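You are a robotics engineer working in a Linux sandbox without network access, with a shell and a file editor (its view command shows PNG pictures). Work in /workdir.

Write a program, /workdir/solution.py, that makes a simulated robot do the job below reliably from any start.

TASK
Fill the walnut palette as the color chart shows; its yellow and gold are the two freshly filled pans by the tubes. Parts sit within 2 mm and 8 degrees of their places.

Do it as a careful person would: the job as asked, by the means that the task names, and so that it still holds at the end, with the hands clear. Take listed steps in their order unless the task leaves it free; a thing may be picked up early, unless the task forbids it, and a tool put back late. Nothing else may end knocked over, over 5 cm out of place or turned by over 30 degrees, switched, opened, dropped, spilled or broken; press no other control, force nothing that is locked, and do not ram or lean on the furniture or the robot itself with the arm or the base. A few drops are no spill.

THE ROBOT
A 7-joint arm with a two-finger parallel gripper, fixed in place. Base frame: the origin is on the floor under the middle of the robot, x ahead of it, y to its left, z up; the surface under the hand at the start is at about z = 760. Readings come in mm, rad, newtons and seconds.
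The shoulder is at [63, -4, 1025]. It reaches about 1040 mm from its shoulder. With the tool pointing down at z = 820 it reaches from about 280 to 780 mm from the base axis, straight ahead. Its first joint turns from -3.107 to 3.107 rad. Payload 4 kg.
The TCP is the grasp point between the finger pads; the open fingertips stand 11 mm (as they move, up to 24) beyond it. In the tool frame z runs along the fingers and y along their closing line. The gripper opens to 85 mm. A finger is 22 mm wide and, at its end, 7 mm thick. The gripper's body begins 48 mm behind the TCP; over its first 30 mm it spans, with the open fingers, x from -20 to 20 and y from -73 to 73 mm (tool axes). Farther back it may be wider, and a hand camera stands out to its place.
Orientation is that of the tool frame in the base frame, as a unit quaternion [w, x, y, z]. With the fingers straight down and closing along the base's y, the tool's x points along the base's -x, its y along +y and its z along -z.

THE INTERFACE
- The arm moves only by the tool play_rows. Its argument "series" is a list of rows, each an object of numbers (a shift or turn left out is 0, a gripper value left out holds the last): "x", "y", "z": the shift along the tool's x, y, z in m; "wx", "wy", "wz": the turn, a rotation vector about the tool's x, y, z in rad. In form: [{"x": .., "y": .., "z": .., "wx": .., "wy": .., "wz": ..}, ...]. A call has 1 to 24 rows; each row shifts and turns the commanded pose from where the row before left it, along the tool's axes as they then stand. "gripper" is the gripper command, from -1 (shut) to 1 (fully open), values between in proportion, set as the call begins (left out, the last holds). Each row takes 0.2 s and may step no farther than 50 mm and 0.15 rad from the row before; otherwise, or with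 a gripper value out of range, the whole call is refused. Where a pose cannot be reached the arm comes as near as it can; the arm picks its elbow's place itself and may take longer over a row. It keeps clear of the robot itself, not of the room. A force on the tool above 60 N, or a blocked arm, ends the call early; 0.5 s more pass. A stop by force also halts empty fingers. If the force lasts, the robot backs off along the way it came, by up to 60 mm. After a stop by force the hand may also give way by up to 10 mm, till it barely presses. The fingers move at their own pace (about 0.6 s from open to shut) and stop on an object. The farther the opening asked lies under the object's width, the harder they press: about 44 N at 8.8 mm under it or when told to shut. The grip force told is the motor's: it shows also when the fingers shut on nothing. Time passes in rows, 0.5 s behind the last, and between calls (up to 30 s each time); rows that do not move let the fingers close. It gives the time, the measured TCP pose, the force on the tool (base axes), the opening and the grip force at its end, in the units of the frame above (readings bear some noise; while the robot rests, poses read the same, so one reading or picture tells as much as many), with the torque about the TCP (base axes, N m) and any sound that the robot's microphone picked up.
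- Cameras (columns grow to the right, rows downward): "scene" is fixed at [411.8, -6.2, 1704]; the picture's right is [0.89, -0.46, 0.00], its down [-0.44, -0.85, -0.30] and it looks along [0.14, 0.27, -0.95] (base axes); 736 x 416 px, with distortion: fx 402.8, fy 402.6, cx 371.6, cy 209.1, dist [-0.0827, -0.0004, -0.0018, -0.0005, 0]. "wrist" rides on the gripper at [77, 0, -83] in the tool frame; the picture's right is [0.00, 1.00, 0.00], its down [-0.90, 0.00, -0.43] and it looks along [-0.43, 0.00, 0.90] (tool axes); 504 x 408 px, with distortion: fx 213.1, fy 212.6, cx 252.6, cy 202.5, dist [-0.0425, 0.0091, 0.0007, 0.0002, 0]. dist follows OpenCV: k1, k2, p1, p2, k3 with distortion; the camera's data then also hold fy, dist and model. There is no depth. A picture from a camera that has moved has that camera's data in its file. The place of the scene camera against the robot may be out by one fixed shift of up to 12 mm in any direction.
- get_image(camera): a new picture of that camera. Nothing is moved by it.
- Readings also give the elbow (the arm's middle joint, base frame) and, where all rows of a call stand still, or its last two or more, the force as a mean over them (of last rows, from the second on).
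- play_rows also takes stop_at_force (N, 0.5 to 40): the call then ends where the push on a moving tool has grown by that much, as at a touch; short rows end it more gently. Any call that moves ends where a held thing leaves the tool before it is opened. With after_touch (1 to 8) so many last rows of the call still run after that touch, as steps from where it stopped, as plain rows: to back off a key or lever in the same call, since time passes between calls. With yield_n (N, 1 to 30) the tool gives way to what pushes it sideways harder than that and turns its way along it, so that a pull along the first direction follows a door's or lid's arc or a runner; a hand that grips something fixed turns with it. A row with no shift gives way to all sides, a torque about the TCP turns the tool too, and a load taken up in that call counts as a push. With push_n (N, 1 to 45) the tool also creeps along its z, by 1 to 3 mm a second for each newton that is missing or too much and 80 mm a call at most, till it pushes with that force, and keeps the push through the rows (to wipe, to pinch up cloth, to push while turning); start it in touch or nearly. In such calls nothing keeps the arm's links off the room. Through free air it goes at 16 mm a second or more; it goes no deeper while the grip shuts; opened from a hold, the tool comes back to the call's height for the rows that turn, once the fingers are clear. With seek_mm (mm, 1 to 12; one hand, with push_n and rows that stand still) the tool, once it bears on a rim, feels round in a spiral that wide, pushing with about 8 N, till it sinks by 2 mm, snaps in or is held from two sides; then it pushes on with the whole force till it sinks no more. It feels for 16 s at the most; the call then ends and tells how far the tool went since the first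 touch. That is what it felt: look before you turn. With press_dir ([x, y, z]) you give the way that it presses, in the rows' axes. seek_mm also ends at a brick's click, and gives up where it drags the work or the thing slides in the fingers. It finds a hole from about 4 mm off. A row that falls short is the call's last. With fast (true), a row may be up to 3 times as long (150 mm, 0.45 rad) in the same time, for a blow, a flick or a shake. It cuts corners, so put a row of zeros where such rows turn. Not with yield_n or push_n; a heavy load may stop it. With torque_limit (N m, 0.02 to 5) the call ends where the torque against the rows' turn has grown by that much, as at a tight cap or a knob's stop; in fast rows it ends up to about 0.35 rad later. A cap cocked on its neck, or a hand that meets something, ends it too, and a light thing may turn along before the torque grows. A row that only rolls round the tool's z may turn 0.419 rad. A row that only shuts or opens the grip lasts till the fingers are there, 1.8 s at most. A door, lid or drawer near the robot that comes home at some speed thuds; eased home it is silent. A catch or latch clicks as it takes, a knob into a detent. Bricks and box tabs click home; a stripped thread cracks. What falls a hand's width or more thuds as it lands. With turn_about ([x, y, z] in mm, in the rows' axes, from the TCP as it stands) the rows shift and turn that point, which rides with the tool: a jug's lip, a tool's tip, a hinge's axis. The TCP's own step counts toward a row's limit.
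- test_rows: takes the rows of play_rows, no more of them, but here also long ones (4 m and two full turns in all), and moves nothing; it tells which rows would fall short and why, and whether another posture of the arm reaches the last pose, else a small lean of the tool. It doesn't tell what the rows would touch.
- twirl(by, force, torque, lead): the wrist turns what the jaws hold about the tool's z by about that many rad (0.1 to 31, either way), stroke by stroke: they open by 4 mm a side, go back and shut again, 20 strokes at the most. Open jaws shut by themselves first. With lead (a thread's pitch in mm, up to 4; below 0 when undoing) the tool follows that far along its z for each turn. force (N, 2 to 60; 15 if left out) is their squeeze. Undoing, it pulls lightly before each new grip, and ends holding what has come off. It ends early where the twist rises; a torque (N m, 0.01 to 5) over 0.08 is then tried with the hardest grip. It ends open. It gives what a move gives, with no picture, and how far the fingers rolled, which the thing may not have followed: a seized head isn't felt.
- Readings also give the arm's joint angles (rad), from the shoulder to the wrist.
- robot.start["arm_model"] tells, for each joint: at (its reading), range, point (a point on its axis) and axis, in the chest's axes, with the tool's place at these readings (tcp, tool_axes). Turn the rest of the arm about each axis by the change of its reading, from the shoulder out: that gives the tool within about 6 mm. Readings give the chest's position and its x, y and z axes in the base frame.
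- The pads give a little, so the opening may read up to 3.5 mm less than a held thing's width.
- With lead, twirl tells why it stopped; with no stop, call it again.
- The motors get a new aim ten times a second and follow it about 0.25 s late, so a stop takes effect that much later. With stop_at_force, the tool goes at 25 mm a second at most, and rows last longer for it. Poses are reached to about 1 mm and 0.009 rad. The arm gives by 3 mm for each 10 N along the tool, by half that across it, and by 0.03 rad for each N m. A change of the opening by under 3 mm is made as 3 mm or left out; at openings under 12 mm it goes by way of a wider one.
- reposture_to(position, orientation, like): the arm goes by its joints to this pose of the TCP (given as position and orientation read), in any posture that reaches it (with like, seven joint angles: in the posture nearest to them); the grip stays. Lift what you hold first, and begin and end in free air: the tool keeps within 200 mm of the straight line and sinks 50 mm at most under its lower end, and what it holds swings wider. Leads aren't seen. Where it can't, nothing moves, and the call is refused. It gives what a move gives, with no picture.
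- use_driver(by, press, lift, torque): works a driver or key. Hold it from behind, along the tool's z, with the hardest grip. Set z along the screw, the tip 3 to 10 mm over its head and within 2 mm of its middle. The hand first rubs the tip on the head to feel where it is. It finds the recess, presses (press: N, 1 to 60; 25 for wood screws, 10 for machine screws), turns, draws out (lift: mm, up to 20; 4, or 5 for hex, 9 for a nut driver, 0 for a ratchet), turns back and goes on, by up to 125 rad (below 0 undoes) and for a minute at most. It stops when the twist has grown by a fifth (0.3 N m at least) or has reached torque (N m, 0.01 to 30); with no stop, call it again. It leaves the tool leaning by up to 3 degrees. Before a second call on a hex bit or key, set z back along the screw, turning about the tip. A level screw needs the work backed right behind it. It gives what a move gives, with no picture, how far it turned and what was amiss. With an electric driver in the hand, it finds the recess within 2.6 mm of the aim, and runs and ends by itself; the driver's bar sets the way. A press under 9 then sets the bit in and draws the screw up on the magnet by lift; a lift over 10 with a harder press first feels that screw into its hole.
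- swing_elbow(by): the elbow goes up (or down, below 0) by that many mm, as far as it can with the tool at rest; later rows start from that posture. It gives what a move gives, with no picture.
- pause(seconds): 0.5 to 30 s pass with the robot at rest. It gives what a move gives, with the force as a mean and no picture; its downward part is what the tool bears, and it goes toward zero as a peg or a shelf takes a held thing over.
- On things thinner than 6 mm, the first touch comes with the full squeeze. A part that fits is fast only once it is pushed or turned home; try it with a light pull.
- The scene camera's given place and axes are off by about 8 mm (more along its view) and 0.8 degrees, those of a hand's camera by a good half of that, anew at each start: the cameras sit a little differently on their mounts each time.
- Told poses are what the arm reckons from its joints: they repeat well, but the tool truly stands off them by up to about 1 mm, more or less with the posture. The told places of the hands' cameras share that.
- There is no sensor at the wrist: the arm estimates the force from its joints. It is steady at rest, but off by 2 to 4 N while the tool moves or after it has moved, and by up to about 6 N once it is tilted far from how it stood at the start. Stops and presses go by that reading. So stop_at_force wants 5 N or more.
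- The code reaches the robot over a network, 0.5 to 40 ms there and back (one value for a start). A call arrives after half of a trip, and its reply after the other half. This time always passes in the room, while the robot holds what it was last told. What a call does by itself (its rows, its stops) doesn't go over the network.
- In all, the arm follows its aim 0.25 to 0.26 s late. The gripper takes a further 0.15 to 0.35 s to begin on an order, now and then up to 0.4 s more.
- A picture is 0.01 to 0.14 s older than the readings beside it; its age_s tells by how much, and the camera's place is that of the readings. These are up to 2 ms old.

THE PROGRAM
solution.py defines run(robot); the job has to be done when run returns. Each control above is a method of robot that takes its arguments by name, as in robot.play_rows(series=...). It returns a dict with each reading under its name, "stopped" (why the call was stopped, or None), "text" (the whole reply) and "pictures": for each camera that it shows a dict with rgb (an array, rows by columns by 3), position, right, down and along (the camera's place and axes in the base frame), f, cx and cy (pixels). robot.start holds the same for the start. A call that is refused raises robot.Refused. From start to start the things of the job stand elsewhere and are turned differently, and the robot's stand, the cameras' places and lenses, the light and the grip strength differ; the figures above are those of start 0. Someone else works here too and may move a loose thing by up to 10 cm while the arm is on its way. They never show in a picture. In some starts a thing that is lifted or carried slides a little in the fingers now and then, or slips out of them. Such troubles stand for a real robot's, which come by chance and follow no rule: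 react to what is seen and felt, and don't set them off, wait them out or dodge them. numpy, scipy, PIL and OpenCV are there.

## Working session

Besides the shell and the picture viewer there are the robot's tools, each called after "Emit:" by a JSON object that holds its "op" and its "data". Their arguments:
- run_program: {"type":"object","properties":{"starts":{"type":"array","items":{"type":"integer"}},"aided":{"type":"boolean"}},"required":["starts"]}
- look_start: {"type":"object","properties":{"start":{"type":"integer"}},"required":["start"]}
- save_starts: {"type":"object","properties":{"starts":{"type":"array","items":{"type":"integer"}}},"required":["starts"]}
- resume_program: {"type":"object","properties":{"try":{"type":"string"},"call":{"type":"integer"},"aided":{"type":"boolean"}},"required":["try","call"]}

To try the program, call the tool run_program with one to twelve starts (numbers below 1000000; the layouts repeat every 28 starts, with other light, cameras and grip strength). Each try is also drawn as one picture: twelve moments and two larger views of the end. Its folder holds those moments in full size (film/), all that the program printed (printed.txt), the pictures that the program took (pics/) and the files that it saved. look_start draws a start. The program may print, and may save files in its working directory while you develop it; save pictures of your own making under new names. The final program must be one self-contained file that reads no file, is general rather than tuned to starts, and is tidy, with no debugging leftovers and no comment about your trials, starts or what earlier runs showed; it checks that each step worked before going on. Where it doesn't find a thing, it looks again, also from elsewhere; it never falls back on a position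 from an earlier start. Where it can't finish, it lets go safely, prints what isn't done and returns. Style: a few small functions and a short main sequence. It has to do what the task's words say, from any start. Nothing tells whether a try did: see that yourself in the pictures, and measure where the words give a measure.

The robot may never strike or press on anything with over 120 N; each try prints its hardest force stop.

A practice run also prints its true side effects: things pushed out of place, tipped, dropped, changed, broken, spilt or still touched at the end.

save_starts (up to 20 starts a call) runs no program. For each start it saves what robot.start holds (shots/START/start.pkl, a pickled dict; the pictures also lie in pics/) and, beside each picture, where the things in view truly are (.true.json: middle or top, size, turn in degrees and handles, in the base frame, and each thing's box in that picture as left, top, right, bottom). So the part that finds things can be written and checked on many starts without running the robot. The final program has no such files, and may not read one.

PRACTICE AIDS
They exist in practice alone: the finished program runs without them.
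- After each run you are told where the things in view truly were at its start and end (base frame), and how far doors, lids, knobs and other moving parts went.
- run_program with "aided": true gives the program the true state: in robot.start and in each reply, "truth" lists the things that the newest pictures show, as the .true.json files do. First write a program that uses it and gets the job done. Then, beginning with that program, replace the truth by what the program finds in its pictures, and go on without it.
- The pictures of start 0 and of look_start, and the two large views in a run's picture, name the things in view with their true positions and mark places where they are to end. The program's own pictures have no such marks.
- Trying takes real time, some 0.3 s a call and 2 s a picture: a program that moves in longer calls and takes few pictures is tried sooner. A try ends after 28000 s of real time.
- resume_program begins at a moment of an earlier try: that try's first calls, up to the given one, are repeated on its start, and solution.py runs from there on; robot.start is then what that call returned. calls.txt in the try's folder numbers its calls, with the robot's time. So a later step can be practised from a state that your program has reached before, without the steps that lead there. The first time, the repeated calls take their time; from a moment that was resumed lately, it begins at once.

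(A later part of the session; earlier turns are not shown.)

```bash
cd /workdir/dev; cat p2_palette.py
```

```text
# ---------------------------------------------------------------- fitting outlines

Outline = namedtuple("Outline", "points normals")
Edges = namedtuple("Edges", "points pixels across")
PROFILE_STEP = 0.15


def rectangle(centre, size, spacing, z=0.0):
    """Points along the sides of a rectangle, with their outward normals."""
    points, normals = [], []
    for axis in (0, 1):
        count = max(2, int(size[1 - axis] / spacing))
        along = np.linspace(-0.5, 0.5, count + 2)[1:-1] * size[1 - axis]
        for side in (-1, 1):
            normal = side * np.eye(3)[axis]
            middle = np.r_[centre, z] + normal * size[axis] / 2
            points += [middle + t * np.eye(3)[1 - axis] for t in along]
            normals += [normal] * count
    return Outline(np.array(points), np.array(normals))


def circle(centre, radius, count, z=0.0):
    angles = np.arange(count) * 2 * np.pi / count
    normals = np.c_[np.cos(angles), np.sin(angles), np.zeros(count)]
    return Outline(np.r_[centre, z] + radius * normals, normals)


def joined(parts):
    return type(parts[0])(*map(np.concatenate, zip(*parts)))


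def subset(part, keep):
    return type(part)(*(values[keep] for values in part))


def find_edges(view, camera, frame, outline, image, reach, ridge=False):
    """Looks across the outline for the steepest outward rise, or the brightest ridge."""
    across = np.arange(-reach - 2, reach + 2, PROFILE_STEP)
    tangents = np.cross(UP, outline.normals)
    grid = (outline.points[:, None, None] + outline.normals[:, None, None] * across[:, None, None]
            + tangents[:, None, None] * np.linspace(-1.6, 1.6, 5)[:, None])
    pixels = view.pixels(apply(frame, grid), camera)
    profiles = view.sample(pixels, image).mean(axis=2)
    response = gaussian_filter1d(-profiles if ridge else profiles, 0.45 / PROFILE_STEP,
                                 order=1 + ridge, mode="nearest")
    best = np.where(abs(across) <= reach, response, -np.inf).argmax(axis=1)
    rows = np.arange(len(best))
    along = unit(pixels[rows, best, -1] - pixels[rows, best, 0])
    edges = Edges(outline.points, pixels[rows, best, 2], along[:, ::-1] * (1, -1))
    return subset(edges, view.shows(pixels).all(axis=(1, 2)))


def fit_outline(views, place, match, spread, reaches):
    """Finds the change, of about the given spread, that lays an outline on its edges.

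    place(change, view) gives the poses of the camera and of the thing, and
    match(view, camera, frame, reach) the edges near the thing's outline.
    Also returns by how many pixels each edge is missed.
    """
    def misses(change):
        parts = []
        for view, edges in zip(views, found):
            camera, frame = place(change, view)
            gaps = view.pixels(apply(frame, edges.points), camera) - edges.pixels
            parts.append((gaps * edges.across).sum(axis=1))
        return np.concatenate(parts)

    change, spread = np.zeros(len(spread)), np.array(spread, float)
    for reach in reaches:
        found = [match(view, *place(change, view), reach) for view in views]
        change = least_squares(lambda c: np.r_[misses(c) / max(0.35, reach / 3), c / spread],
                               change, loss="soft_l1", x_scale=spread, max_nfev=12).x
    return change, abs(misses(change))


def agreement(misses):
    """The share of the edges that lie on the fitted outline."""
    return np.mean(misses < 0.8) if len(misses) else 0.0


def slid(frame, change):
    return frame @ pose((change[0], change[1], 0), change[2] * UP)


def beyond(points, size):
    """How far points lie outside a rectangle about the origin."""
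    return (abs(points[..., :2]) - np.divide(size[:2], 2)).max(axis=-1)


def best_placing(view, middle, cell, cells, maps, weights):
    """Slides and turns a pattern over a level grid; gives its best score and its frame there.

    maps(rgb, seen) gives some features of the picture, and weights(points)
    for each of them what it counts at these points of the pattern.
    """
    grid = np.arange(-cells, cells + 1) * cell
    features = [np.float32(feature) for feature in maps(*view.top_view(middle, grid, grid))]
    x, y = np.meshgrid(*[np.arange(-48, 49) * cell] * 2)
    best = (-np.inf, None)
    for yaw in np.radians(np.arange(0, 360, 3)):
        points = apply(pose(turn=-yaw * UP), np.stack([x, y, 0 * x], -1))
        score = sum(cv2.filter2D(feature, -1, weight)
                    for feature, weight in zip(features, weights(points)))
        row, column = np.unravel_index(score.argmax(), score.shape)
        if score.max() > best[0]:
            best = (score.max(), middle @ pose((grid[column], grid[row], 0), yaw * UP))
    return best


def mean_over(region):
    return region / region.sum()


def brownness(rgb):
    red, green, blue = np.moveaxis(rgb, -1, 0)
    return np.clip(((red - blue) / (red + green + blue + 20) - 0.08) / 0.1, 0, 1) * (red > green)


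def tealness(rgb):
    red, green, blue = np.moveaxis(rgb, -1, 0)
    return np.clip(((np.minimum(green, blue) - red) / (red + green + 20) - 0.08) / 0.15, 0, 1)


def whiteness(rgb):
    return rgb.min(axis=-1)


# ---------------------------------------------------------------- the palette

BORDER = rectangle((0, 0), PALETTE_SIZE, 7, -BEVEL)
RECESSES = {name: rectangle(pocket.centre, np.add(pocket.size, POCKET_PLAY), 8, -BEVEL)
            for name, pocket in POCKETS.items()}
RECESSES["dish"] = circle(WELL_CENTRE, WELL_RADIUS, 16, -BEVEL)
RECESSES["brush"] = rectangle(GROOVE_CENTRE, GROOVE_SIZE, 10, -BEVEL)


def palette_matcher(filled):
    """Matches the palette's border and, from near, its empty recesses and its pans' rims."""
    empty = [outline for name, outline in RECESSES.items() if name not in filled]
    rims = [rectangle(frame[:2, 3], np.subtract(POCKETS[name].size, RIM), 8, frame[2, 3])
            for name, frame in filled.items() if name in POCKETS]

    def match(view, camera, frame, reach):
        eye = apply(inverse(frame), camera[:3, 3])
        facing = ((eye - BORDER.points) * BORDER.normals).sum(axis=1) > -2
        foot = BORDER.points - np.outer(facing, (PALETTE_SIZE[2] - BEVEL) * UP)
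        red, blue = view.rgb[..., 0].copy(), view.rgb[..., 2]
        if reach >= 3:
            return find_edges(view, camera, frame, Outline(foot, BORDER.normals), blue - red, reach)
        parts = [find_edges(view, camera, frame, subset(BORDER, ~facing), blue - red, reach)]
        if empty:
            parts.append(find_edges(view, camera, frame, joined(empty), red, reach))
        if rims:
            parts.append(find_edges(view, camera, frame, joined(rims), whiteness(view.rgb),
                                    reach, ridge=True))
        return joined(parts)
    return match


def fit_palette(view, guess, filled, spread, reaches):
    """The palette's pose near the guess, and the share of its edges that agree."""
    def place(change, view):
        return view.camera, slid(guess, change) @ pose(change[3] * UP, (*change[4:], 0))

    change, misses = fit_outline([view], place, palette_matcher(filled),
                                 spread * np.array([1, 1, 0.01, 0.3, 0.002, 0.002]), reaches)
    return slid(guess, change), agreement(misses)


def spot_palette(view, z):
    """The likeliest place of a walnut board of the palette's size, either way round."""
    def maps(rgb, seen):
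        return brownness(rgb) * seen, np.where(seen, brownness(rgb), 0.3)

    def weights(points):
        outside = beyond(points, PALETTE_SIZE)
        return mean_over(outside < 0), -2 * mean_over((outside > 4) & (outside < 20))

    return best_placing(view, pose((400, 0, z)), 4.0, 160, maps, weights)


def row_yaw(palette):
    """The yaw along the palette's rows that twists the wrist least."""
    outward = azimuth(palette[:3, 3])
    return outward + wrap(heading(palette) - outward, np.pi)


def overviews(arm, z, near):
    """Pictures of the desk from high up, first near a given place if there is one."""
    spots = [] if near is None else [near[:2] + 50 * unit(near[:2] - SHOULDER[:2])]
    spots += [SHOULDER[:2] + 560 * np.array([np.cos(angle), np.sin(angle)])
              for angle in np.radians((35, 5, -25, 60))]
    if near is None:
        yield View(arm.robot.start["pictures"]["scene"])
    for spot in spots:
        yield arm.look_from(camera_over(np.r_[spot, z + 330], azimuth(spot)), FULL_OPENING)
        yield arm.look_from_above()


def find_palette(arm, z, filled, near=None):
    for overview in overviews(arm, z, near):
        score, guess = spot_palette(overview, z)
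        if score < 0.45:
            continue
        for _ in range(2):
            view = arm.look_from(camera_over(apply(guess, (0, 0, 210)), row_yaw(guess))
                                 @ pose((60, 0, 0)), FULL_OPENING)
            _, guess = spot_palette(view, z)
            fits = [fit_palette(view, slid(guess, (0, 0, turn)), filled, 10, (12, 5, 2, 1.5))
                    for turn in (0, np.pi)]
            palette, share = max(fits, key=lambda fit: fit[1])
            debug("palette", score, [f[1] for f in fits])
            if share > 0.7:
                return palette
    raise Trouble("the walnut palette is not to be seen")


def fit_mount(views, mount, palette):
    """Fits the camera's place on the hand and the palette's place to several views."""
    def place(change, view):
        return view.hand @ mount @ pose(change[3:6], change[6:]), slid(palette, change)

    change, misses = fit_outline(views, place, palette_matcher({}),
                                 [8, 8, 0.03] + [6] * 3 + [0.015] * 3, (14, 6, 2, 1.2, 1))
    debug("mount", np.round(change, 4), agreement(misses), np.median(misses))
    if agreement(misses) < 0.75:
        raise Trouble("the views of the palette disagree")
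    return mount @ pose(change[3:6], change[6:]), slid(palette, change)


def calibrate(arm, palette):
    """Views the palette from opposite sides and feels its height; returns its pose."""
    along = row_yaw(palette)
    across = along - np.sign(along - azimuth(palette[:3, 3])) * np.pi / 2
    views = [arm.look_from(camera_over(apply(palette, (0, 0, 140)), yaw) @ pose((ahead, 0, 0)))
             for yaw, ahead in ((along, 90), (along, -30), (across, 20),
                                (2 * across - along, 90), (2 * across - along, -30))]
    arm.mount, palette = fit_mount(views, arm.mount, palette)
    bare = hand_pose(apply(palette, (0, -27, 0)), 2 * across - along)
    arm.move(shifted(bare, 30 * UP), opening=4)
    arm.move(shifted(bare, 15 * UP))
    missed = arm.feel(shifted(bare, -12 * UP))
    rise = (arm.hand[2, 3] - palette[2, 3]) * UP
    arm.move(shifted(bare, rise + 30 * UP))
    debug("rise", rise)
    if missed:
        raise Trouble("the palette's top is not to be felt")
    arm.mount, palette = fit_mount(views, pose(-rise) @ arm.mount, shifted(palette, rise))
    return palette
```

```bash
cd /workdir/dev; cat p3_parts.py
```

```text
# ---------------------------------------------------------------- seeing the parts

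# shade(rgb) is the image in which the outline shows, spread how far a first
# guess may be off, grip the fingertips' place in the part, seat its place in the palette.
Part = namedtuple("Part", "size outline shade spread grip seat")
Sighting = namedtuple("Sighting", "name frame doubt")


def seat(centre, size):
    return pose((*centre, size[2] - RECESS_DEPTH))


def handle_outline():
    """The sides of the brush's handle, its butt and its step to the ferrule."""
    butt, radius = -BRUSH[0] / 2, BRUSH[1] / 2
    sides = rectangle((-15, 0), (100, BRUSH[1]), 8, -radius)
    ends = Outline(np.array([(butt, 0, -radius), (HANDLE_END, 0, 0)] * 4),
                   np.array([(-1.0, 0, 0), (1.0, 0, 0)] * 4))
    return joined([subset(sides, sides.normals[:, 1] != 0), ends])


PARTS = {name: Part(size, rectangle((0, 0), np.subtract(size, RIM), 2.5), whiteness,
                    (2, 2, 5, 0.4, 0.4, 0.15), (0, 0, -6.0), seat(centre, size))
         for name, (centre, size) in POCKETS.items()}
PARTS["brush"] = Part(BRUSH, handle_outline(), lambda rgb: rgb[..., 0] - rgb[..., 1],
                      (4, 2, 5, 0.001, 0.05, 0.05), (-12, 0, -7.0), seat(GROOVE_CENTRE, BRUSH))
PARTS["dish"] = Part(DISH, circle((0, 0), DISH[0] / 2, 40), lambda rgb: -whiteness(rgb),
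                     (2, 2, 5, 0.3, 0.3, 0.001), (0, 0, -10.0), seat(WELL_CENTRE, DISH))


def fit_part(views, name, guess, spread, reaches):
    """The part's frame near the guess, and by how many pixels its edges are missed."""
    part = PARTS[name]

    def place(change, view):
        return view.camera, guess @ pose(change[:3], change[3:])

    def match(view, camera, frame, reach):
        return find_edges(view, camera, frame, part.outline, part.shade(view.rgb), reach,
                          ridge=name in POCKETS)

    change, misses = fit_outline(views, place, match, spread, reaches)
    return place(change, views[0])[1], misses


def measure(views, name, guess):
    """The part's frame from two views; a half pan may be guessed a quarter turn off."""
    turns = (0, np.pi / 2) if PARTS[name].size == HALF else (0,)
    fits = [fit_part(views, name, slid(guess, (0, 0, turn)), PARTS[name].spread,
                     (5, 4, 2.5, 1.5, 1)) for turn in turns]
    frame, misses = min(fits, key=lambda fit: np.minimum(fit[1], 1).sum() / (len(fit[1]) + 1e-9))
    debug("measure", name, frame[:3, 3].round(1), np.degrees(tilt(frame)).round(1), agreement(misses), len(misses))
    if agreement(misses) < 0.7:
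        raise Trouble("its outline is not clear")
    return frame


def white_shapes(view, z):
    """Outlines of white at height z, from bright to dim: is it a hole, frame, size, fill."""
    white = cv2.resize(whiteness(view.rgb), None, fx=2, fy=2, interpolation=cv2.INTER_CUBIC)
    white = cv2.GaussianBlur(white, (0, 0), 0.8)
    for level in np.geomspace(230, 25, 36):
        contours, tree = cv2.findContours(np.uint8(white > level), cv2.RETR_CCOMP,
                                          cv2.CHAIN_APPROX_SIMPLE)
        for k, contour in enumerate(contours):
            pixels = contour[:, 0] / 2 - 0.25
            if 150 < cv2.contourArea(contour) < 40000 and view.shows(pixels).all():
                border = np.float32(view.on_plane(pixels, z)[:, :2])
                centre, size, angle = cv2.minAreaRect(border)
                frame = pose((*centre, z), np.radians(angle + 90 * (size[0] > size[1])) * UP)
                fill = cv2.contourArea(border) / np.prod(size)
                yield tree[0, k, 3] >= 0, frame, np.sort(size), fill


def paint_doubts(view, frame, size):
    """For each paint, how unlike a pan of it this patch is; none if it has no white rim."""
    border = rectangle((0, 0), size, 2)
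    across = border.points[:, None] + border.normals[:, None] * np.arange(-1, 3.6, 0.5)[:, None]
    pixels = view.pixels(apply(frame, across))
    colors = view.sample(pixels)
    white = whiteness(colors)
    rim = np.median(colors[np.arange(len(colors)), white[:, :6].argmax(axis=1)], axis=0)
    if (not view.shows(pixels[:, :6]).all() or rim.min() < 0.65 * rim.max()
            or np.median(white[:, -1] / (white[:, :6].max(axis=1) + 1)) > 0.75):
        return {}
    paint = view.top_view(frame, *np.outer(size - 4, np.linspace(-0.5, 0.5, 9)))[0] / rim
    color = np.median(paint[whiteness(paint) <= np.median(whiteness(paint))], axis=0)
    uneven = np.median(abs(paint - color).mean(axis=2))
    debug_color(frame, color)
    doubts = {}
    for name, wanted in PAINTS.items():
        gap = color - wanted
        inner = np.subtract((POCKETS[name].size if name in POCKETS else HALF)[:2], RIM)
        doubts[name] = np.linalg.norm(np.r_[(gap - gap.mean()) / (0.012 + 0.06 * np.ptp(wanted)),
                                            gap.mean() / 0.09, uneven / 0.07,
                                            (size - inner) / (2.5, 1.8)])
    return doubts


def spot_parts(view, z):
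    """Sightings of the pans and the dish, taken to stand on a top at height z."""
    sightings, taken = [], []
    for hole, frame, size, fill in white_shapes(view, z + HALF[2]):
        if hole and 8 < size[0] < 23 and 12 < size[1] < 36 and fill > 0.68:
            if all(np.linalg.norm(frame[:3, 3] - centre) > 5 for centre in taken):
                doubts = paint_doubts(view, frame, size)
                taken += [frame[:3, 3]] * bool(doubts)
                sightings += [Sighting(name, frame, doubt) for name, doubt in doubts.items()
                              if doubt < min(5, min(doubts.values()) + 0.7)]
        elif not hole and abs(size - DISH[0] - 2).max() < 7 and abs(fill - np.pi / 4) < 0.06:
            centre = view.on_plane(view.pixels(frame[:3, 3]), z + DISH[2])[0]
            sightings.append(Sighting("dish", pose(centre), abs(size - DISH[0] - 2).sum()))
    return sightings


def spot_brush(view, middle):
    """Sightings of the brush, by its teal handle, plain ferrule and brown bristles."""
    def maps(rgb, seen):
        return tealness(rgb) * seen, brownness(rgb) * seen

    def weights(points):
        x, side = points[..., 0], abs(points[..., 1])
        handle, ferrule = (x > -80) & (x < HANDLE_END), (x > HANDLE_END) & (x < FERRULE_END)
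        bristles = (x > FERRULE_END) & (x < 76)
        core, flank = side < 3, (side > 7) & (side < 11)
        plain = mean_over(ferrule & core)
        return (mean_over(handle & core) - 0.6 * mean_over(handle & flank) - 0.5 * plain,
                0.5 * (mean_over(bristles & core) - 0.6 * mean_over(bristles & flank) - plain))

    score, frame = best_placing(view, middle, 2.0, 160, maps, weights)
    debug("brush", score, frame[:3, 3].round(), np.degrees(heading(frame)))
    return [Sighting("brush", frame, 2 - score)] if score > 0.6 else []
```

```bash
cd /workdir/dev; cat p4_job.py; cat dbg.py t_job.py lib.py build.sh; cat /tmp/show.py
```

```text
# ---------------------------------------------------------------- what is known of the desk

CARRY = 20.0                      # the fingertips travel this high above the palette
VIEW_OPENING, CLEARANCE = 58.0, 7.0
SPARE_PLACES = ((-185.0, -30.0), (185.0, -30.0))
SURVEY = ((-220, -85), (0, -85), (220, -85), (220, 35), (0, 35), (-220, 35),
          (-190, 160), (0, 160), (190, 160))
FINGERS_DOWN = pose(turn=(np.pi, 0, 0))


class Desk:
    """The palette's pose, the parts seated in it, and where the others were last seen."""

    def __init__(self, arm, palette):
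        self.arm = arm
        self.palette = palette
        self.filled = {}              # the frames of the seated parts, in the palette's frame
        self.sightings = []
        self.surveys = 0

    @property
    def mat(self):
        return self.palette[2, 3] - PALETTE_SIZE[2]

    def carried(self, hand):
        return shifted(hand, (self.palette[2, 3] + CARRY - hand[2, 3]) * UP)

    def view_from(self, u, v, height, turn=0.0, opening=FULL_OPENING):
        yaw = heading(self.palette) + np.pi / 2 + turn
        return self.arm.look_from(camera_over(apply(self.palette, (u, v, height)), yaw), opening)

    def follow_palette(self, view):
        self.palette, share = fit_palette(view, self.palette, self.filled, 1.5, (2.9, 1.5, 1))
        debug("follow", self.palette[:2, 3].round(1), np.degrees(heading(self.palette)).round(2), share)
        if share < 0.6:
            raise Trouble("the palette is not where it was")

    def check_palette(self):
        try:
            self.follow_palette(self.view_from(0, 45, 170))
        except Trouble:
            self.palette = find_palette(self.arm, self.palette[2, 3], self.filled,
                                        near=self.palette[:3, 3])

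    def survey(self):
        """Looks over the whole work area, each time from somewhat other places."""
        spread, height, turn = ((1, 150, 0), (1.2, 185, 0.3), (1.1, 165, -0.3))[self.surveys % 3]
        self.surveys += 1
        self.sightings = []
        for u, v in SURVEY:
            self.sightings += spot_parts(self.view_from(spread * u, v, height, turn), self.mat)
        self.sightings += spot_brush(self.view_from(0, 10, 280), shifted(self.palette, -5 * UP))

    def last_seen(self, name):
        sighting = best_sighting(self.sightings, name)
        return None if sighting is None else sighting.frame

    def note(self, name, frame):
        self.forget(name)
        self.sightings.append(Sighting(name, frame, 0.0))

    def forget(self, name):
        self.sightings = [sighting for sighting in self.sightings if sighting.name != name]


def best_sighting(sightings, name):
    return min((sighting for sighting in sightings if sighting.name == name),
               key=lambda sighting: sighting.doubt, default=None)


def facing_outward(frame, name):
    """The yaw along the part's x that twists the wrist least."""
    return azimuth(frame[:3, 3]) if name == "dish" else row_yaw(frame)


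def sight(desk, name):
    """Goes to look straight down on a part; returns that view and the part's rough frame."""
    for attempt in range(5):
        if desk.last_seen(name) is None and attempt < 3:
            desk.survey()
        guess = desk.last_seen(name)
        if guess is None:
            break
        above = apply(guess, (PARTS[name].grip[0], 0, 0))
        above[2] = desk.palette[2, 3] + 130
        view = desk.arm.look_from(camera_over(above, facing_outward(guess, name))
                                  @ pose((25, 0, 0)), VIEW_OPENING)
        if name == "brush":
            return view, guess
        sighting = best_sighting(spot_parts(view, desk.mat), name)
        debug("sight", name, sighting and (round(sighting.doubt, 1), (sighting.frame[:2, 3] - guess[:2, 3]).round()))
        if sighting is None:
            desk.forget(name)
            continue
        desk.note(name, sighting.frame)
        if np.linalg.norm(sighting.frame[:2, 3] - guess[:2, 3]) < 25:
            return view, sighting.frame
    raise Trouble("it is not to be seen")


def levelled(desk, name, frame):
    """A frame that is nearly level is made so, and put on the mat or desk if it is near them."""
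    if tilt(frame) > np.radians(7):
        return frame
    x, y, z = frame[:3, 3]
    for ground in (desk.mat, desk.mat - MAT_THICKNESS):
        if abs(ground + PARTS[name].size[2] - z) < 2:
            z = ground + PARTS[name].size[2]
    return pose((x, y, z), heading(frame) * UP)


def locate(desk, name):
    """Measures a part from above and from where the hand stands over it."""
    view, guess = sight(desk, name)
    over = hand_pose(apply(guess, PARTS[name].grip), facing_outward(guess, name))
    views = [view, desk.arm.look_from(desk.carried(over))]
    try:
        frame = levelled(desk, name, measure(views, name, guess))
    except Trouble:
        if name == "brush":
            desk.forget(name)
        raise
    desk.note(name, frame)
    return view, frame


# ---------------------------------------------------------------- gripping

# frame is the part's frame, turned so that the fingers close along its y. A
# square grip lets the part go into its place as it is held.
Grip = namedtuple("Grip", "hand frame turn width square cost")


def clutter(desk, view, name, frame, points):
    """How surely another thing stands at each of these points near a part."""
    part = PARTS[name]
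    local = apply(inverse(frame), points)
    found = np.zeros(points.shape[:-1])
    if name != "brush":
        white = np.median(whiteness(view.sample(view.pixels(apply(frame, part.outline.points)))))
        tops = np.concatenate([points[..., :2], np.full_like(points[..., 2:], frame[2, 3])], -1)
        found = np.clip((whiteness(view.sample(view.pixels(tops))) / white - 0.7) / 0.15, 0, 1)
        own = (np.linalg.norm(local[..., :2], axis=-1) - DISH[0] / 2 if name == "dish"
               else beyond(local, part.size))
        found *= own > 2
        brush = desk.last_seen("brush")
        if brush is not None and "brush" not in desk.filled:
            found += beyond(apply(inverse(brush), points), (BRUSH[0], 22)) < 0
    in_palette = apply(inverse(desk.palette), points)
    return found + ((beyond(in_palette, PALETTE_SIZE) < 0) & (in_palette[..., 2] < -3))


def finger_room(width):
    """Points of the hand's frame that the fingertips need free, with a margin."""
    across = width / 2 + np.arange(0.5, CLEARANCE / 2 + FINGER_THICKNESS + 2)
    x, y = np.meshgrid(np.arange(-FINGER_WIDTH / 2 - 1.5, FINGER_WIDTH / 2 + 2), np.r_[-across, across])
    return np.stack([x, y, 0 * x], -1)


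def grips(desk, view, name, frame):
    """The ways to grip a part, each with what speaks against it."""
    part = PARTS[name]
    steps = {"brush": 2, "dish": 16}.get(name, 4)
    for turn in np.arange(steps) * 2 * np.pi / steps:
        crosswise = name in POCKETS and abs(np.sin(turn)) > 0.5
        turned = frame @ pose(part.grip) @ pose(turn=turn * UP)
        roll = np.clip(np.arcsin(turned[2, 1]), -0.4, 0.4)
        yaw = np.arctan2(-turned[0, 1], turned[1, 1])
        for shift in (0, -3.5, 3.5, -7, 7) if name in POCKETS else (0,):
            hand = within_reach(pose(apply(turned, (shift, 0, 0)), yaw * UP)
                                @ pose(turn=(roll, 0, 0)) @ FINGERS_DOWN)
            width = part.size[0 if crosswise else 1]
            square = not crosswise and max(tilt(hand), tilt(frame)) < np.radians(2.5)
            blocked = clutter(desk, view, name, frame, apply(hand, finger_room(width))).sum()
            cost = (blocked + 12 * (not square) + 150 * turned[2, 1] ** 2 + abs(shift)
                    + 2 * twist(hand) + 100 * (twist(hand) > 2.6))
            yield Grip(hand, frame @ pose(turn=turn * UP), turn, width, square, cost)


def choose_grip(desk, view, name, frame, failed):
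    """The best grip, shunning those that are like the ones that failed."""
    def cost(grip):
        likes = [np.linalg.norm(grip.hand[:3, 3] - hand[:3, 3]) < 3
                 and abs(grip.hand[:3, 1] @ hand[:3, 1]) > 0.95 for hand in failed]
        return grip.cost + 15 * sum(likes)

    grip = min(grips(desk, view, name, frame), key=cost)
    debug("grip", name, round(grip.turn, 1), apply(inverse(grip.frame), grip.hand[:3, 3]).round(1), grip.square, round(grip.cost))
    return grip


def holds(arm, width):
    return width - 4 < arm.opening < width + 3


def pick(desk, name, grip):
    """Grips a part and lifts it; returns the part's frame in the hand's frame."""
    arm = desk.arm
    before = grip.hand @ pose((PARTS[name].grip[2] - 7) * UP)
    arm.move(desk.carried(before), opening=grip.width + CLEARANCE)
    arm.move(before, step=10)
    if not arm.feel(grip.hand):
        short = apply(inverse(arm.hand), grip.hand[:3, 3])[2]
        debug("touched", short)
        if short > 2.5:
            raise Trouble("the fingers met something on their way down")
        arm.move(arm.hand @ pose(-0.8 * UP))
    arm.set_opening(max(grip.width - 10, 0))
    held = inverse(arm.hand) @ grip.frame
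    debug("held", held[:3, 3].round(1), round(arm.opening, 1))
    if not holds(arm, grip.width):
        raise Trouble("the fingers did not close on it")
    held[1, 3] = 0
    arm.move(desk.carried(arm.hand), step=15)
    return held


def let_go(desk):
    """Opens the fingers a little and lifts them clear."""
    arm = desk.arm
    arm.set_opening(min(arm.opening + CLEARANCE, FULL_OPENING))
    arm.move(desk.carried(arm.hand), step=15, exact=False)


# ---------------------------------------------------------------- putting down

def spare_place(desk):
    """The middle of the roomiest patch of bare mat at the nearer end of the palette."""
    for u, v in sorted(SPARE_PLACES, key=lambda place: np.linalg.norm(
            apply(desk.palette, (*place, 0)) - desk.arm.hand[:3, 3])):
        view = desk.view_from(u, v + 20, 132, opening=None)
        middle = desk.palette @ pose((u, v, -10))
        grid = np.arange(-70.0, 71)
        rgb, seen = view.top_view(middle, grid, grid)
        rgb = cv2.GaussianBlur(rgb, (0, 0), 1)
        plain = np.ptp(rgb, axis=-1) < 0.3 * rgb.max(axis=-1)
        step = cv2.morphologyEx(whiteness(rgb), cv2.MORPH_GRADIENT, np.ones((5, 5)))
        bare = np.pad(seen & plain & (step < 0.3 * whiteness(rgb)), 1)
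        room = cv2.distanceTransform(np.uint8(bare), cv2.DIST_L2, 5)[1:-1, 1:-1]
        row, column = np.unravel_index(room.argmax(), room.shape)
        debug("spare", room.max(), u + grid[column], v + grid[row])
        if room.max() > 25:
            break
    return np.r_[apply(middle, (grid[column], grid[row], 0))[:2], desk.mat]


def set_down(desk, name, held):
    """Lays the held part on a bare patch of the mat, to be gripped anew."""
    arm, size = desk.arm, PARTS[name].size
    place, yaw = spare_place(desk), heading(desk.palette) + np.pi / 2
    lean = turn_between((hand_pose(place, yaw) @ held)[:3, 2], UP)
    hand = hand_pose(place, yaw, lean * min(1, 0.3 / (np.linalg.norm(lean) + 1e-9)))
    corners = np.array([(x, y, -1) for x in (-0.5, 0.5) for y in (-0.5, 0.5)]) * size
    if abs((hand @ held)[:3, 0] @ hand[:3, 1]) > 0.7:
        corners = corners[:, (1, 0, 2)]
    hand = shifted(hand, (desk.mat - apply(hand @ held, corners)[:, 2].min()) * UP)
    arm.move(desk.carried(hand), shifted(hand, 9 * UP), step=20)
    arm.feel(hand)
    desk.note(name, pose((arm.hand @ held)[:3, 3], heading(arm.hand @ held) * UP))
    let_go(desk)


def drift_in_hand(view, name, held):
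    """How far along the fingers' width the held part shows from where it was gripped."""
    guess = view.hand @ held
    frame, misses = fit_part([view], name, guess, (3, 0.01, 0.01, 1e-4, 1e-4, 1e-4), (3, 1.5))
    drift = apply(inverse(guess), frame[:3, 3])[0]
    debug("drift", name, round(drift, 2), agreement(misses), len(misses))
    return drift


def seating_hand(desk, name, grip, held):
    """The hand that has the held part over its place, with the fingertips on the palette."""
    part = PARTS[name]
    turn = grip.turn if name == "brush" else np.pi * (part.seat[0, 3] > -10)
    hand = desk.palette @ part.seat @ pose(turn=turn * UP) @ inverse(held)
    return shifted(hand, max(desk.palette[2, 3] - hand[2, 3], 0) * UP)


def insert(desk, name, grip, held):
    """Lowers the held part into its place; tells whether it went in."""
    arm = desk.arm
    for nudge in (0, 0, 1.2, -1.2):
        view = arm.look_from(desk.carried(seating_hand(desk, name, grip, held)))
        desk.follow_palette(view)
        drift_in_hand(view, name, held)
        goal = seating_hand(desk, name, grip, held) @ pose((nudge, 0, 0))
        arm.move(shifted(goal, 7 * UP), step=8)
        error = goal[:3, 3] - arm.hand[:3, 3]
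        for force in (5, 9):
            arm.feel(goal, force, step=1.5)
            short = arm.hand[2, 3] - goal[2, 3]
            debug("insert", name, error.round(1), (goal[:3, 3] - arm.hand[:3, 3]).round(1), np.round(arm.reading["wrist_force"]))
            if short < 1.8:
                return True
        arm.move(desk.carried(goal), step=8)
    return False


def seated(desk, view, name):
    """The part's frame in the palette if the view shows it lying in its place, else None."""
    place = desk.palette @ PARTS[name].seat
    frame, misses = fit_part([view], name, place, (2, 2, 0.01, 1e-4, 1e-4, 0.05), (3, 1.5, 1))
    off = inverse(place) @ frame
    debug("seated", name, off[:2, 3].round(1), np.degrees(heading(off)).round(1), agreement(misses), len(misses))
    if (agreement(misses) > 0.7 and np.linalg.norm(off[:2, 3]) < 1.8
            and abs(heading(off)) < np.radians(6)):
        return inverse(desk.palette) @ frame
    return None


# ---------------------------------------------------------------- the job

def fill(desk, name):
    """Brings one part to its place, by way of the mat if it cannot be gripped squarely."""
    arm, failed = desk.arm, []
    for _ in range(7):
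        held = None
        try:
            view, frame = locate(desk, name)
            grip = choose_grip(desk, view, name, frame, failed)
            failed.append(grip.hand)
            held = pick(desk, name, grip)
            failed.pop()
            if not (grip.square and insert(desk, name, grip, held)):
                set_down(desk, name, held)
                continue
            desk.note(name, desk.palette @ PARTS[name].seat)
            let_go(desk)
            held = None
            view = arm.look_from(desk.carried(arm.hand), FULL_OPENING)
            desk.follow_palette(view)
            frame = seated(desk, view, name)
            if frame is not None:
                desk.filled[name] = frame
                return
        except Trouble as trouble:
            print(f"{name}: {trouble}")
            recover(desk, name, held)


def recover(desk, name, held):
    """Frees the hand and makes sure of the palette's place."""
    arm = desk.arm
    if held is not None and arm.reading["gripper_force"] > 5 and arm.opening > 5:
        arm.move(desk.carried(arm.hand), exact=False)
        set_down(desk, name, held)
    else:
        let_go(desk)
    desk.check_palette()


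def next_part(desk, names):
    """Pans before brush and dish, and first those that stand on the spare places."""
    def urgency(name):
        frame = desk.last_seen(name)
        if name not in POCKETS or frame is None:
            return np.inf
        place = apply(inverse(desk.palette), frame[:3, 3])[:2]
        return np.linalg.norm(np.subtract(SPARE_PLACES, place), axis=1).min()
    return min(names, key=urgency)


def fill_all(desk):
    desk.survey()
    names = [name for name in PARTS if name not in desk.filled]
    while names:
        name = next_part(desk, names)
        names.remove(name)
        fill(desk, name)


# ---- development only
import pickle, time
LOG=[];TAG=[''];TAP=[None];LAST={}
def debug(*a):
    open("debug.txt","a").write(f"[{TAP[0].n} p{len(LOG)-1}] "+" ".join(map(str,a)).replace('np.float64','')+"\n")
def debug_color(f,c): pass
class Tap:
    def __init__(s,r): s._r=r; s.start=r.start; s.Refused=r.Refused; s.last=r.start; s.n=0; TAP[0]=s
    def __getattr__(s,k):
        f=getattr(s._r,k)
        def g(**kw):
            out=f(**kw); s.n+=1
            if k=='get_image':
                LOG.append(dict(n=s.n,pic=dict(out['pictures'][kw['camera']]),truth=out.get('truth'),opening=s.last['gripper_width'],joints=s.last['joint angles'],tag=TAG[0]))
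            elif 'position' in out:
                s.last=out
                if out['stopped']: debug('  !!',k,out['stopped'][:150])
            return out
        return g
def dump(**kw): pickle.dump(dict(log=LOG,**kw),open('log.pkl','wb'))
def report(desk): debug('palette',desk.palette[:3,3].round(1),np.degrees(heading(desk.palette)))
def run(robot):
    t0=time.time()
    robot=Tap(robot);arm=Arm(robot);desk=None
    try:
        arm.take_posture()
        desk=Desk(arm,calibrate(arm,find_palette(arm,782.,{})))
        fill_all(desk)
        for u in (-70,70): desk.view_from(u,20,130)
        print('missing',[n for n in PARTS if n not in desk.filled],round(time.time()-t0))
        report(desk)
    finally:
        dump(mount=arm.mount,palette=desk and desk.palette)
import glob,pickle,sys,os,time
for f in sorted(glob.glob('/workdir/dev/p[0-9]_*.py')): exec(compile(open(f).read(),f,'exec'))
def debug(*a): pass
np.set_printoptions(suppress=True,linewidth=200,precision=2)
def load(run):
    d=pickle.load(open(f'/workdir/runs/{run}/log.pkl','rb'))
    for l in d['log']: l['view']=View(l['pic'],d['mount'],l['opening'])
    return d
def save(n,im): cv2.imwrite(n,np.ascontiguousarray(np.clip(im,0,255).astype(np.uint8)[...,::-1]))
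def tile(ims,n):
    ims=list(ims)+[np.zeros_like(ims[0])]*(-len(ims)%n)
    return np.vstack([np.hstack(ims[i:i+n]) for i in range(0,len(ims),n)])
COL=[]
def debug_color(f,c): COL.append((f[:3,3],c))
def recal(d):
    vs=[l['view'] for l in d['log'] if l['tag']=='cal']
    d['mount'],d['palette']=fit_mount(vs,d['mount'],d['palette'])
    for l in d['log']: l['view']=View(l['pic'],d['mount'],l['opening'])
    return d
cd /workdir/dev; cat p[0-9]_*.py dbg.py t_job.py > ../solution.py; python3 -m pyflakes ../solution.py 2>/dev/null | head; python3 -c "import ast;ast.parse(open('../solution.py').read())"
def show(tag,r):
    print(tag,np.round(r['position'],1),round(r['gripper_width'],1),np.round(r['wrist_force'],1),(r.get('stopped') or '')[:20],[(t['name'][:4],t['centre'],t['yaw'],t['tilt']) for t in r.get('truth') or [] if t['name'][:4] in('aryl','quin')])
```

```bash
cd /workdir; ls runs | tail -30; ls runs/011_start13; cat runs/011_start13/debug.txt | cut -c1-160 | head -150
```

```text
002_start1
004_start0
005_start0
006_start0
007_start0
008_start1
008_start4
009_start10
009_start15
009_start16
009_start18
009_start2
009_start22
009_start23
009_start27
009_start3
009_start7
010_start11
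010_start12
010_start13
010_start14
010_start5
010_start6
010_start8
010_start9
011_start0
011_start13
011_start6
012_start13
013_start13
calls.txt
debug.txt
film
film.png
log.pkl
pics
printed.txt
solution.py
[3 p0] palette 0.8098399 [(0.5537459283387622), (0.8957654723127035)]
[13 p5] mount [ 5.87080e+00 -7.06700e-01  2.00000e-04  3.49000e-02  1.66920e+00
 -1.16595e+01  1.05000e-02  2.60000e-03  2.30000e-03] 0.8834796488427773 0.3323828325247451
[16 p5]   !! play_rows stopped in row 10: the force on the tool changed by as much as was asked; the commanded pose now lies on the row's line, as far along as 
[17 p5] rise [0.         0.         0.51713628]
[17 p5] mount [ 0.0012 -0.0008  0.      0.0113 -0.0191 -0.0023 -0.0001 -0.0001 -0.    ] 0.8810853950518756 0.3301648035615951
[37 p15] brush 0.9293474 [388. 141. 778.] -45.03150238956386
[39 p16] sight black ((1.3), array([ 0., -0.]))
[41 p17] measure black [606.7  35.4 776.2] 2.1 1.0 72
[41 p17] grip black 3.1 [-0.  0. -6.] True 1
[45 p17] held [-0.1  0.9 -6.8] 30.0
[49 p18] follow [484.2 202.8] -45.11 0.8693181818181818
[49 p18] drift black 0.17 1.0 15
[51 p18] insert black [-0.3 -0.4 -7.3] [-0.5 -0.4  0.4] [ 1. -0. -0.]
[55 p19] follow [484.3 202.9] -45.09 0.8706896551724138
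[55 p19] seated black [0.1 0.3] -0.6 1.0 36
[58 p20] sight crimson ((1.5), array([ 0., -0.]))
[60 p21] measure crimson [574.9  67.2 776.6] 0.4 1.0 72
[60 p21] grip crimson 3.1 [ 0.  0. -6.] True 2
[64 p21] held [ 0.1  1.  -5.5] 30.0
[67 p22] follow [484.  202.8] -45.01 0.8103448275862069
[67 p22] drift crimson 0.26 1.0 15
[69 p22]   !! play_rows stopped in row 5: the force on the tool changed by as much as was asked; the commanded pose now lies on the row's line, as far along as 
[69 p22] insert crimson [-0.6 -0.4 -8.5] [-1.3 -0.9 -3.9] [ 0. -1.  1.]
[70 p22] insert crimson [-0.6 -0.4 -8.5] [ 0.5  0.1 -0.1] [ 1.  1. -0.]
[74 p23] follow [484.4 202.9] -45.04 0.8225108225108225
[74 p23] seated crimson [-0.5 -0.3] -0.8 1.0 36
[76 p24] sight buff ((2.7), array([-1.,  0.]))
[78 p25] measure buff [340.7 277.  776.6] 1.1 1.0 48
[78 p25] grip buff 3.1 [ 0.  0. -6.] True 3
[82 p25] held [ 0.7  0.5 -7. ] 19.2
[86 p26] follow [484.4 202.8] -44.99 0.7581699346405228
[86 p26] drift buff 0.04 0.6666666666666666 6
[88 p26] insert buff [ 1.1  0.3 -5.9] [0.8 0.5 0. ] [1. 1. 2.]
[92 p27] follow [484.5 202.8] -44.95 0.8253968253968254
[92 p27] seated buff [ 0.  -0.5] -0.9 1.0 24
[95 p28] sight rose ((2.4), array([-0., -0.]))
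[97 p29] measure rose [287.6 293.3 776. ] 2.2 1.0 48
[97 p29] grip rose 3.1 [ 0.  0. -6.] True 3
[101 p29] held [ 0.9  0.1 -6.8] 19.2
[104 p30] follow [484.1 203. ] -45.08 0.8353658536585366
[104 p30] drift rose 0.39 1.0 6
[106 p30] insert rose [ 0.5 -0.2 -6.8] [ 0.2 -0.4 -0. ] [1. 1. 1.]
[110 p31] follow [483.9 202.9] -45.06 0.8583690987124464
[110 p31] seated rose [-0.4  0. ] 0.2 1.0 24
[112 p32] sight mint ((2.0), array([0., 0.]))
[114 p33] measure mint [651.8  80.8 776.1] 2.1 1.0 48
[114 p33] grip mint 3.1 [-0.  0. -6.] True 2
[118 p33] held [ 0.6 -0.5 -6. ] 19.2
[122 p34] follow [484.1 202.9] -44.96 0.8082191780821918
[122 p34] drift mint -0.13 0.0 6
[124 p34] insert mint [ 1.2 -0.1 -6.1] [0.7 0.3 0.1] [ 2. -2.  0.]
[128 p35] follow [484.2 202.8] -44.9 0.8154761904761905
[128 p35] seated mint [-0.2 -0.9] -0.7 1.0 24
[131 p36] sight scarlet ((0.8), array([0., 0.]))
[133 p37] measure scarlet [620.2 112.4 776.6] 2.9 1.0 48
[133 p37] grip scarlet 3.1 [-0.  0. -6.] True 2
[137 p37] held [ 0.5 -0.1 -5.6] 19.2
[140 p38] follow [484.3 202.8] -45.08 0.8414634146341463
[140 p38] drift scarlet 0.47 0.3333333333333333 6
[142 p38] insert scarlet [ 0.5 -0.5 -7.1] [ 0.1 -0.7 -0.5] [ 0. -1.  0.]
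[146 p39] follow [483.9 202.6] -45.04 0.8256880733944955
[146 p39] seated scarlet [-0.6  0.7] -1.0 1.0 24
[149 p40] sight chestnut ((0.9), array([ 1., -0.]))
[151 p41] measure chestnut [393.8 338.6 776.3] 1.6 1.0 72
[151 p41] grip chestnut 0.0 [-0.  0. -6.] True 3
[155 p41] held [-0.8 -1.  -4.8] 30.0
[158 p42] follow [484.5 202.9] -44.98 0.8315217391304348
[158 p42] drift chestnut -0.47 1.0 15
[160 p42] insert chestnut [ 0.7 -0.7 -8.9] [ 0.3 -0.6 -0.9] [ 1.  0. -2.]
[164 p43] follow [484.3 202.7] -45.0 0.8850574712643678
[164 p43] seated chestnut [-0.3  0.2] -1.0 1.0 36
[167 p44] sight turquoise ((1.9), array([-0.,  0.]))
[169 p45] measure turquoise [559.9 -11.3 776.1] 1.6 1.0 72
[169 p45] grip turquoise 3.1 [ 0.  0. -6.] True 2
[173 p45] held [ 1.1 -1.  -3.7] 30.0
[176 p46] follow [484.1 202.8] -44.91 0.8238636363636364
[176 p46] drift turquoise -0.1 1.0 15
[178 p46] insert turquoise [ 0.6 -0.5 -9. ] [-0.3 -0.8 -3.4] [1. 0. 2.]
[179 p46] insert turquoise [ 0.6 -0.5 -9. ] [-0.1 -0.6 -1.8] [ 2.  0. -0.]
[182 p47] follow [483.9 203.1] -44.95 0.8514285714285714
[182 p47] drift turquoise -0.07 1.0 15
[184 p47] insert turquoise [ 0.2 -1.1 -9.1] [-0.5 -1.  -3.5] [ 1. -0.  2.]
[185 p47] insert turquoise [ 0.2 -1.1 -9.1] [-0.3 -0.6 -2.2] [ 1. -0. -0.]
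[188 p48] follow [483.6 203.3] -45.03 0.8457142857142858
[188 p48] drift turquoise -0.12 1.0 15
[190 p48] insert turquoise [-0.6 -1.5 -8.8] [ 0.1 -1.8 -2.4] [ 1.  0. -1.]
[191 p48] insert turquoise [-0.6 -1.5 -8.8] [ 0.1 -1.8 -2.4] [ 1.  0. -1.]
[194 p49] follow [483.4 203.5] -45.04 0.8465909090909091
[194 p49] drift turquoise -0.12 1.0 15
[196 p49]   !! play_rows stopped in row 5: the force on the tool changed by as much as was asked; the commanded pose now lies on the row's line, as far along as
[196 p49] insert turquoise [ 0.  -1.9 -9.4] [-0.1 -1.8 -5.1] [ 1.  1. -0.]
[197 p49]   !! play_rows stopped in row 4: the force on the tool changed by as much as was asked; the commanded pose now lies on the row's line, as far along as
[197 p49] insert turquoise [ 0.  -1.9 -9.4] [-0.2 -1.6 -5.1] [ 1. -0.  0.]
[200 p50] spare 55.0 -183.0 -26.0
[206 p51] sight turquoise ((0.8), array([-0., -0.]))
[208 p52] measure turquoise [335.5 314.3 775.6] 0.9 1.0 72
[208 p52] grip turquoise 0.0 [ 0.  0. -6.] True 0
[212 p52] held [ 0.9  0.2 -6. ] 30.0
[215 p53] follow [483.6 203.6] -45.02 0.8304093567251462
[215 p53] drift turquoise 0.13 1.0 15
[217 p53] insert turquoise [-0.  -0.2 -6.9] [ 0.1 -0.3  0.3] [ 1.  0. -1.]
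[221 p54] follow [483.6 203.5] -45.09 0.8533834586466166
[221 p54] seated turquoise [-0.4  0.1] 0.7 1.0 36
[223 p55] sight slate None
[243 p65] brush 0.9050188 [389. 140. 778.] -45.089903633906566
[245 p66] sight slate None
[265 p76] brush 0.92415565 [387. 141. 778.] -45.089903633906566
[267 p77] sight slate None
[271 p78] follow [483.7 203.3] -45.07 0.9331210191082803
[291 p88] brush 0.9108277 [409.  63. 778.] -54.07399030441225
[293 p89] sight slate ((1.6), array([0., 0.]))
[295 p90] measure slate [301.9 246.6 776.6] 2.2 1.0 48
[295 p90] grip slate 3.1 [-3.5 -0.  -6. ] True 8
[299 p90] held [ 2.7  0.3 -4.4] 19.2
[303 p91] follow [483.5 203.2] -45.07 0.8819875776397516
[303 p91] drift slate -0.73 0.6666666666666666 6
[305 p91] insert slate [-0.7 -0.6 -6.9] [-0.9 -0.3 -0.8] [ 1.  0. -1.]
[309 p92] follow [483.9 203. ] -45.09 0.861904761904762
[309 p92] seated slate [0.3 0.6] 0.4 1.0 24
[312 p93] sight olive ((2.1), array([0., 0.]))
[314 p94] measure olive [316.  386.8 776.4] 2.3 1.0 48
[314 p94] grip olive 3.1 [-0.  0. -6.] True 3
[318 p94] held [-0.1 -0.1 -4. ] 19.2
[322 p95] follow [483.7 203.2] -45.08 0.8837209302325582
[322 p95] drift olive 0.65 0.0 6
[324 p95]   !! play_rows stopped in row 5: the force on the tool changed by as much as was asked; the commanded pose now lies on the row's line, as far along as
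[324 p95] insert olive [-0.7 -1.2 -8.1] [-0.9 -1.2 -4.5] [ 0. -0.  1.]
[325 p95] insert olive [-0.7 -1.2 -8.1] [-0.6 -0.8 -3.8] [-0. -1.  6.]
[328 p96] follow [484.1 203.3] -45.07 0.861271676300578
[328 p96] drift olive 0.04 0.16666666666666666 6
[330 p96] insert olive [ 0.9 -0.4 -6.5] [-0.2 -0.6 -0.5] [ 1. -0. -1.]
[334 p97] follow [483.8 203.1] -45.14 0.8577586206896551
[334 p97] seated olive [-0.3  0.5] 0.4 1.0 24
[336 p98] sight prussian ((1.6), array([ 0., -0.]))
[338 p99] measure prussian [257.2 323.6 776. ] 0.6 1.0 72
[338 p99] grip prussian 0.0 [ 0.  0. -6.] True 1
[342 p99] held [ 1.3 -0.4 -6.4] 30.0
[345 p100] follow [483.5 203.3] -45.08 0.847953216374269
[345 p100] drift prussian 0.01 1.0 15
[347 p100] insert prussian [ 0.4  0.1 -5.9] [-0.  -0.4  0.4] [3. 2. 1.]
[351 p101] follow [483.8 203.3] -45.09 0.8508064516129032
[351 p101] seated prussian [-0.5  0.3] 0.1 1.0 36
[353 p102] sight lemon ((2.0), array([-0.,  0.]))
[355 p103] measure lemon [621.  -29.8 776.6] 1.5 1.0 72
[355 p103] grip lemon 3.1 [ 0.  0. -6.] True 8
[359 p103] held [ 0.6  1.2 -7.8] 30.0
[362 p104] follow [483.7 203.5] -45.08 0.8734939759036144
[362 p104] drift lemon -0.52 0.7333333333333333 15
[364 p104] insert lemon [ 0.8 -0.2 -5.6] [ 0.4 -0.4 -1.4] [ 2. -0.  3.]
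```

View /workdir/start0/pics/000_scene.png

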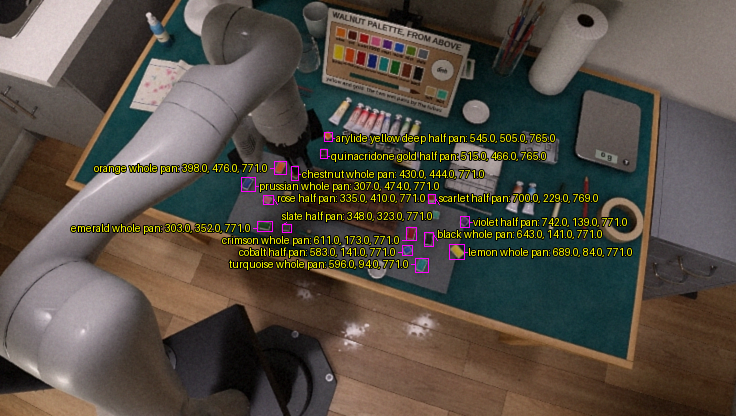

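```bash
cd /workdir; cat runs/011_start13/debug.txt | cut -c1-130 | tail -n +151 | grep -v follow; cat runs/011_start13/printed.txt | head -40
```

```text
[368 p105] seated lemon [-0.7  0.4] 0.5 1.0 36
[370 p106] sight orange ((1.4), array([ 0., -0.]))
[372 p107] measure orange [369.1 401.5 776.5] 1.9 1.0 72
[372 p107] grip orange 0.0 [ 0. -0. -6.] True 0
[376 p107] held [ 1.4  0.8 -8.1] 30.0
[379 p108] drift orange -0.09 0.35714285714285715 14
[381 p108]   !! play_rows stopped in row 5: the force on the tool changed by as much as was asked; the commanded pose now lies on 
[381 p108] insert orange [ 1.1  0.1 -5.5] [ 0.6 -0.4 -0.6] [1. 1. 0.]
[385 p109] seated orange [-0.6  0.4] 0.0 1.0 36
[387 p110] sight emerald ((1.4), array([-0.,  0.]))
[389 p111] measure emerald [237.3 279.7 776.1] 0.7 1.0 72
[389 p111] grip emerald 3.1 [ 0.  0. -6.] True 3
[393 p111] held [ 0.2  0.8 -6.1] 30.0
[397 p112] drift emerald 0.39 1.0 15
[399 p112]   !! play_rows stopped in row 5: the force on the tool changed by as much as was asked; the commanded pose now lies on 
[399 p112] insert emerald [ 1.3  1.3 -7.1] [ 0.5  0.5 -2.6] [1. 0. 0.]
[400 p112] insert emerald [ 1.3  1.3 -7.1] [ 0.3  0.2 -0.6] [ 2.  1. -1.]
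[404 p113] seated emerald [-0.3 -0.4] -0.3 1.0 36
[407 p114] sight violet ((1.9), array([ 2., -3.]))
[409 p115] measure violet [711.2  19.3 771.8] 2.2 1.0 48
[409 p115] grip violet 3.1 [ 3.5  0.  -6. ] True 8
[413 p115] held [-3.2 -1.4 -6.6] 19.2
[416 p116] drift violet -0.24 0.8333333333333334 6
[418 p116] insert violet [ 0.9  0.5 -6.3] [0.3 0.3 0.2] [ 2. -1.  1.]
[422 p117] seated violet [-0.6 -0.4] -0.6 1.0 24
[424 p118] sight cobalt ((2.3), array([ 2., -3.]))
[426 p119] measure cobalt [4.660e+02 1.000e-01 7.737e+02] 22.3 1.0 48
[426 p119] grip cobalt 4.7 [ 7.  0. -6.] False 60
[430 p119] held [-6.2 -0.5 -5.9] 16.1
[433 p120] spare 63.0 193.0 -27.0
[439 p121] sight cobalt ((1.4), array([-0.,  0.]))
[441 p122] measure cobalt [595.2  43.4 776. ] 3.4 1.0 48
[441 p122] grip cobalt 3.1 [ 0. -0. -6.] True 2
[445 p122] held [ 0.8 -1.  -6.7] 18.7
[449 p123] drift cobalt -0.07 0.16666666666666666 6
[451 p123]   !! play_rows stopped in row 5: the force on the tool changed by as much as was asked; the commanded pose now lies on 
[451 p123] insert cobalt [-0.3 -0.7 -6. ] [-0.4 -0.4 -0.8] [-0. -0. -1.]
[455 p124] seated cobalt [0.3 0.7] -0.1 1.0 24
[457 p125] sight gold ((0.8), array([-3.,  1.]))
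[459 p126] measure gold [534.7 324.6 770.1] 3.8 1.0 48
[459 p126] grip gold 0.0 [ 0.  0. -6.] True 3
[463 p126] held [ 0.4 -0.1 -6. ] 19.2
[467 p127] drift gold 0.34 0.6666666666666666 6
[469 p127] insert gold [ 0.2  0.7 -7. ] [ 0.1  0.5 -0.2] [ 1.  0. -1.]
[473 p128] seated gold [ 0.3 -0.4] 0.2 1.0 24
[476 p129] sight yellow ((1.2), array([ 1., -0.]))
[478 p130] measure yellow [511.4 418.3 770.5] 6.0 1.0 48
[478 p130] grip yellow 0.0 [ 0.  0. -6.] True 3
[482 p130] held [ 0.2  0.2 -5.1] 19.2
[486 p131] drift yellow 1.24 0.0 6
[488 p131] insert yellow [ 0.7  0.7 -7.5] [ 0.3  0.6 -1.2] [ 1.  1. -1.]
[492 p132] seated yellow [ 1.4 -0.3] -1.3 0.7083333333333334 24
[496 p134] measure brush [406.3  61.  763.6] 10.6 0.453125 64
[520 p145] brush 0.9506333 [389. 142. 778.] -44.9025117444853
[524 p147] measure brush [386.7 141.1 782.1] 0.1 0.953125 64
[524 p147] grip brush 0.0 [-12.  -0.  -7.] True 2
[528 p147] held [11.8 -0.1 -6.4] 8.9
[531 p148] drift brush 0.05 1.0 10
[533 p148] insert brush [ 0.9  0.3 -7.1] [ 0.5  0.2 -0.2] [ 1. -0. -1.]
[537 p149] seated brush [-0.  -1.3] -0.2 0.875 32
[539 p150] sight dish None
[559 p160] brush 0.86470133 [410.  62. 778.] -54.0697520484001
[561 p161] sight dish ((6.3), array([ 0., -1.]))
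[563 p162] measure dish [432.   34.4 782.2] 13.2 1.0 80
[563 p162] grip dish 0.8 [ -0.  -0. -10.] False 99
[567 p162] held [-2.  -0.4 -9.1] 41.5
[570 p163] spare 61.5907 194.0 -21.0
[576 p164] sight dish ((0.3), array([-0., -1.]))
[578 p165] measure dish [606.3  50.5 784. ] 1.4 1.0 80
[578 p165] grip dish 0.0 [  0.   0. -10.] True 0
[582 p165] held [  0.1  -0.3 -10. ] 41.5
[585 p166] drift dish -0.37 1.0 17
[587 p166] insert dish [ 0.5  0.9 -6.6] [ 0.2  0.4 -0.4] [ 0. -0. -1.]
[591 p167] seated dish [ 0.5 -0.5] -0.0 1.0 40
[595 p169] palette [483.6 203.  782.5] -45.01450876335548
slate: it is not to be seen
brush: its outline is not clear
missing [] 1076
```

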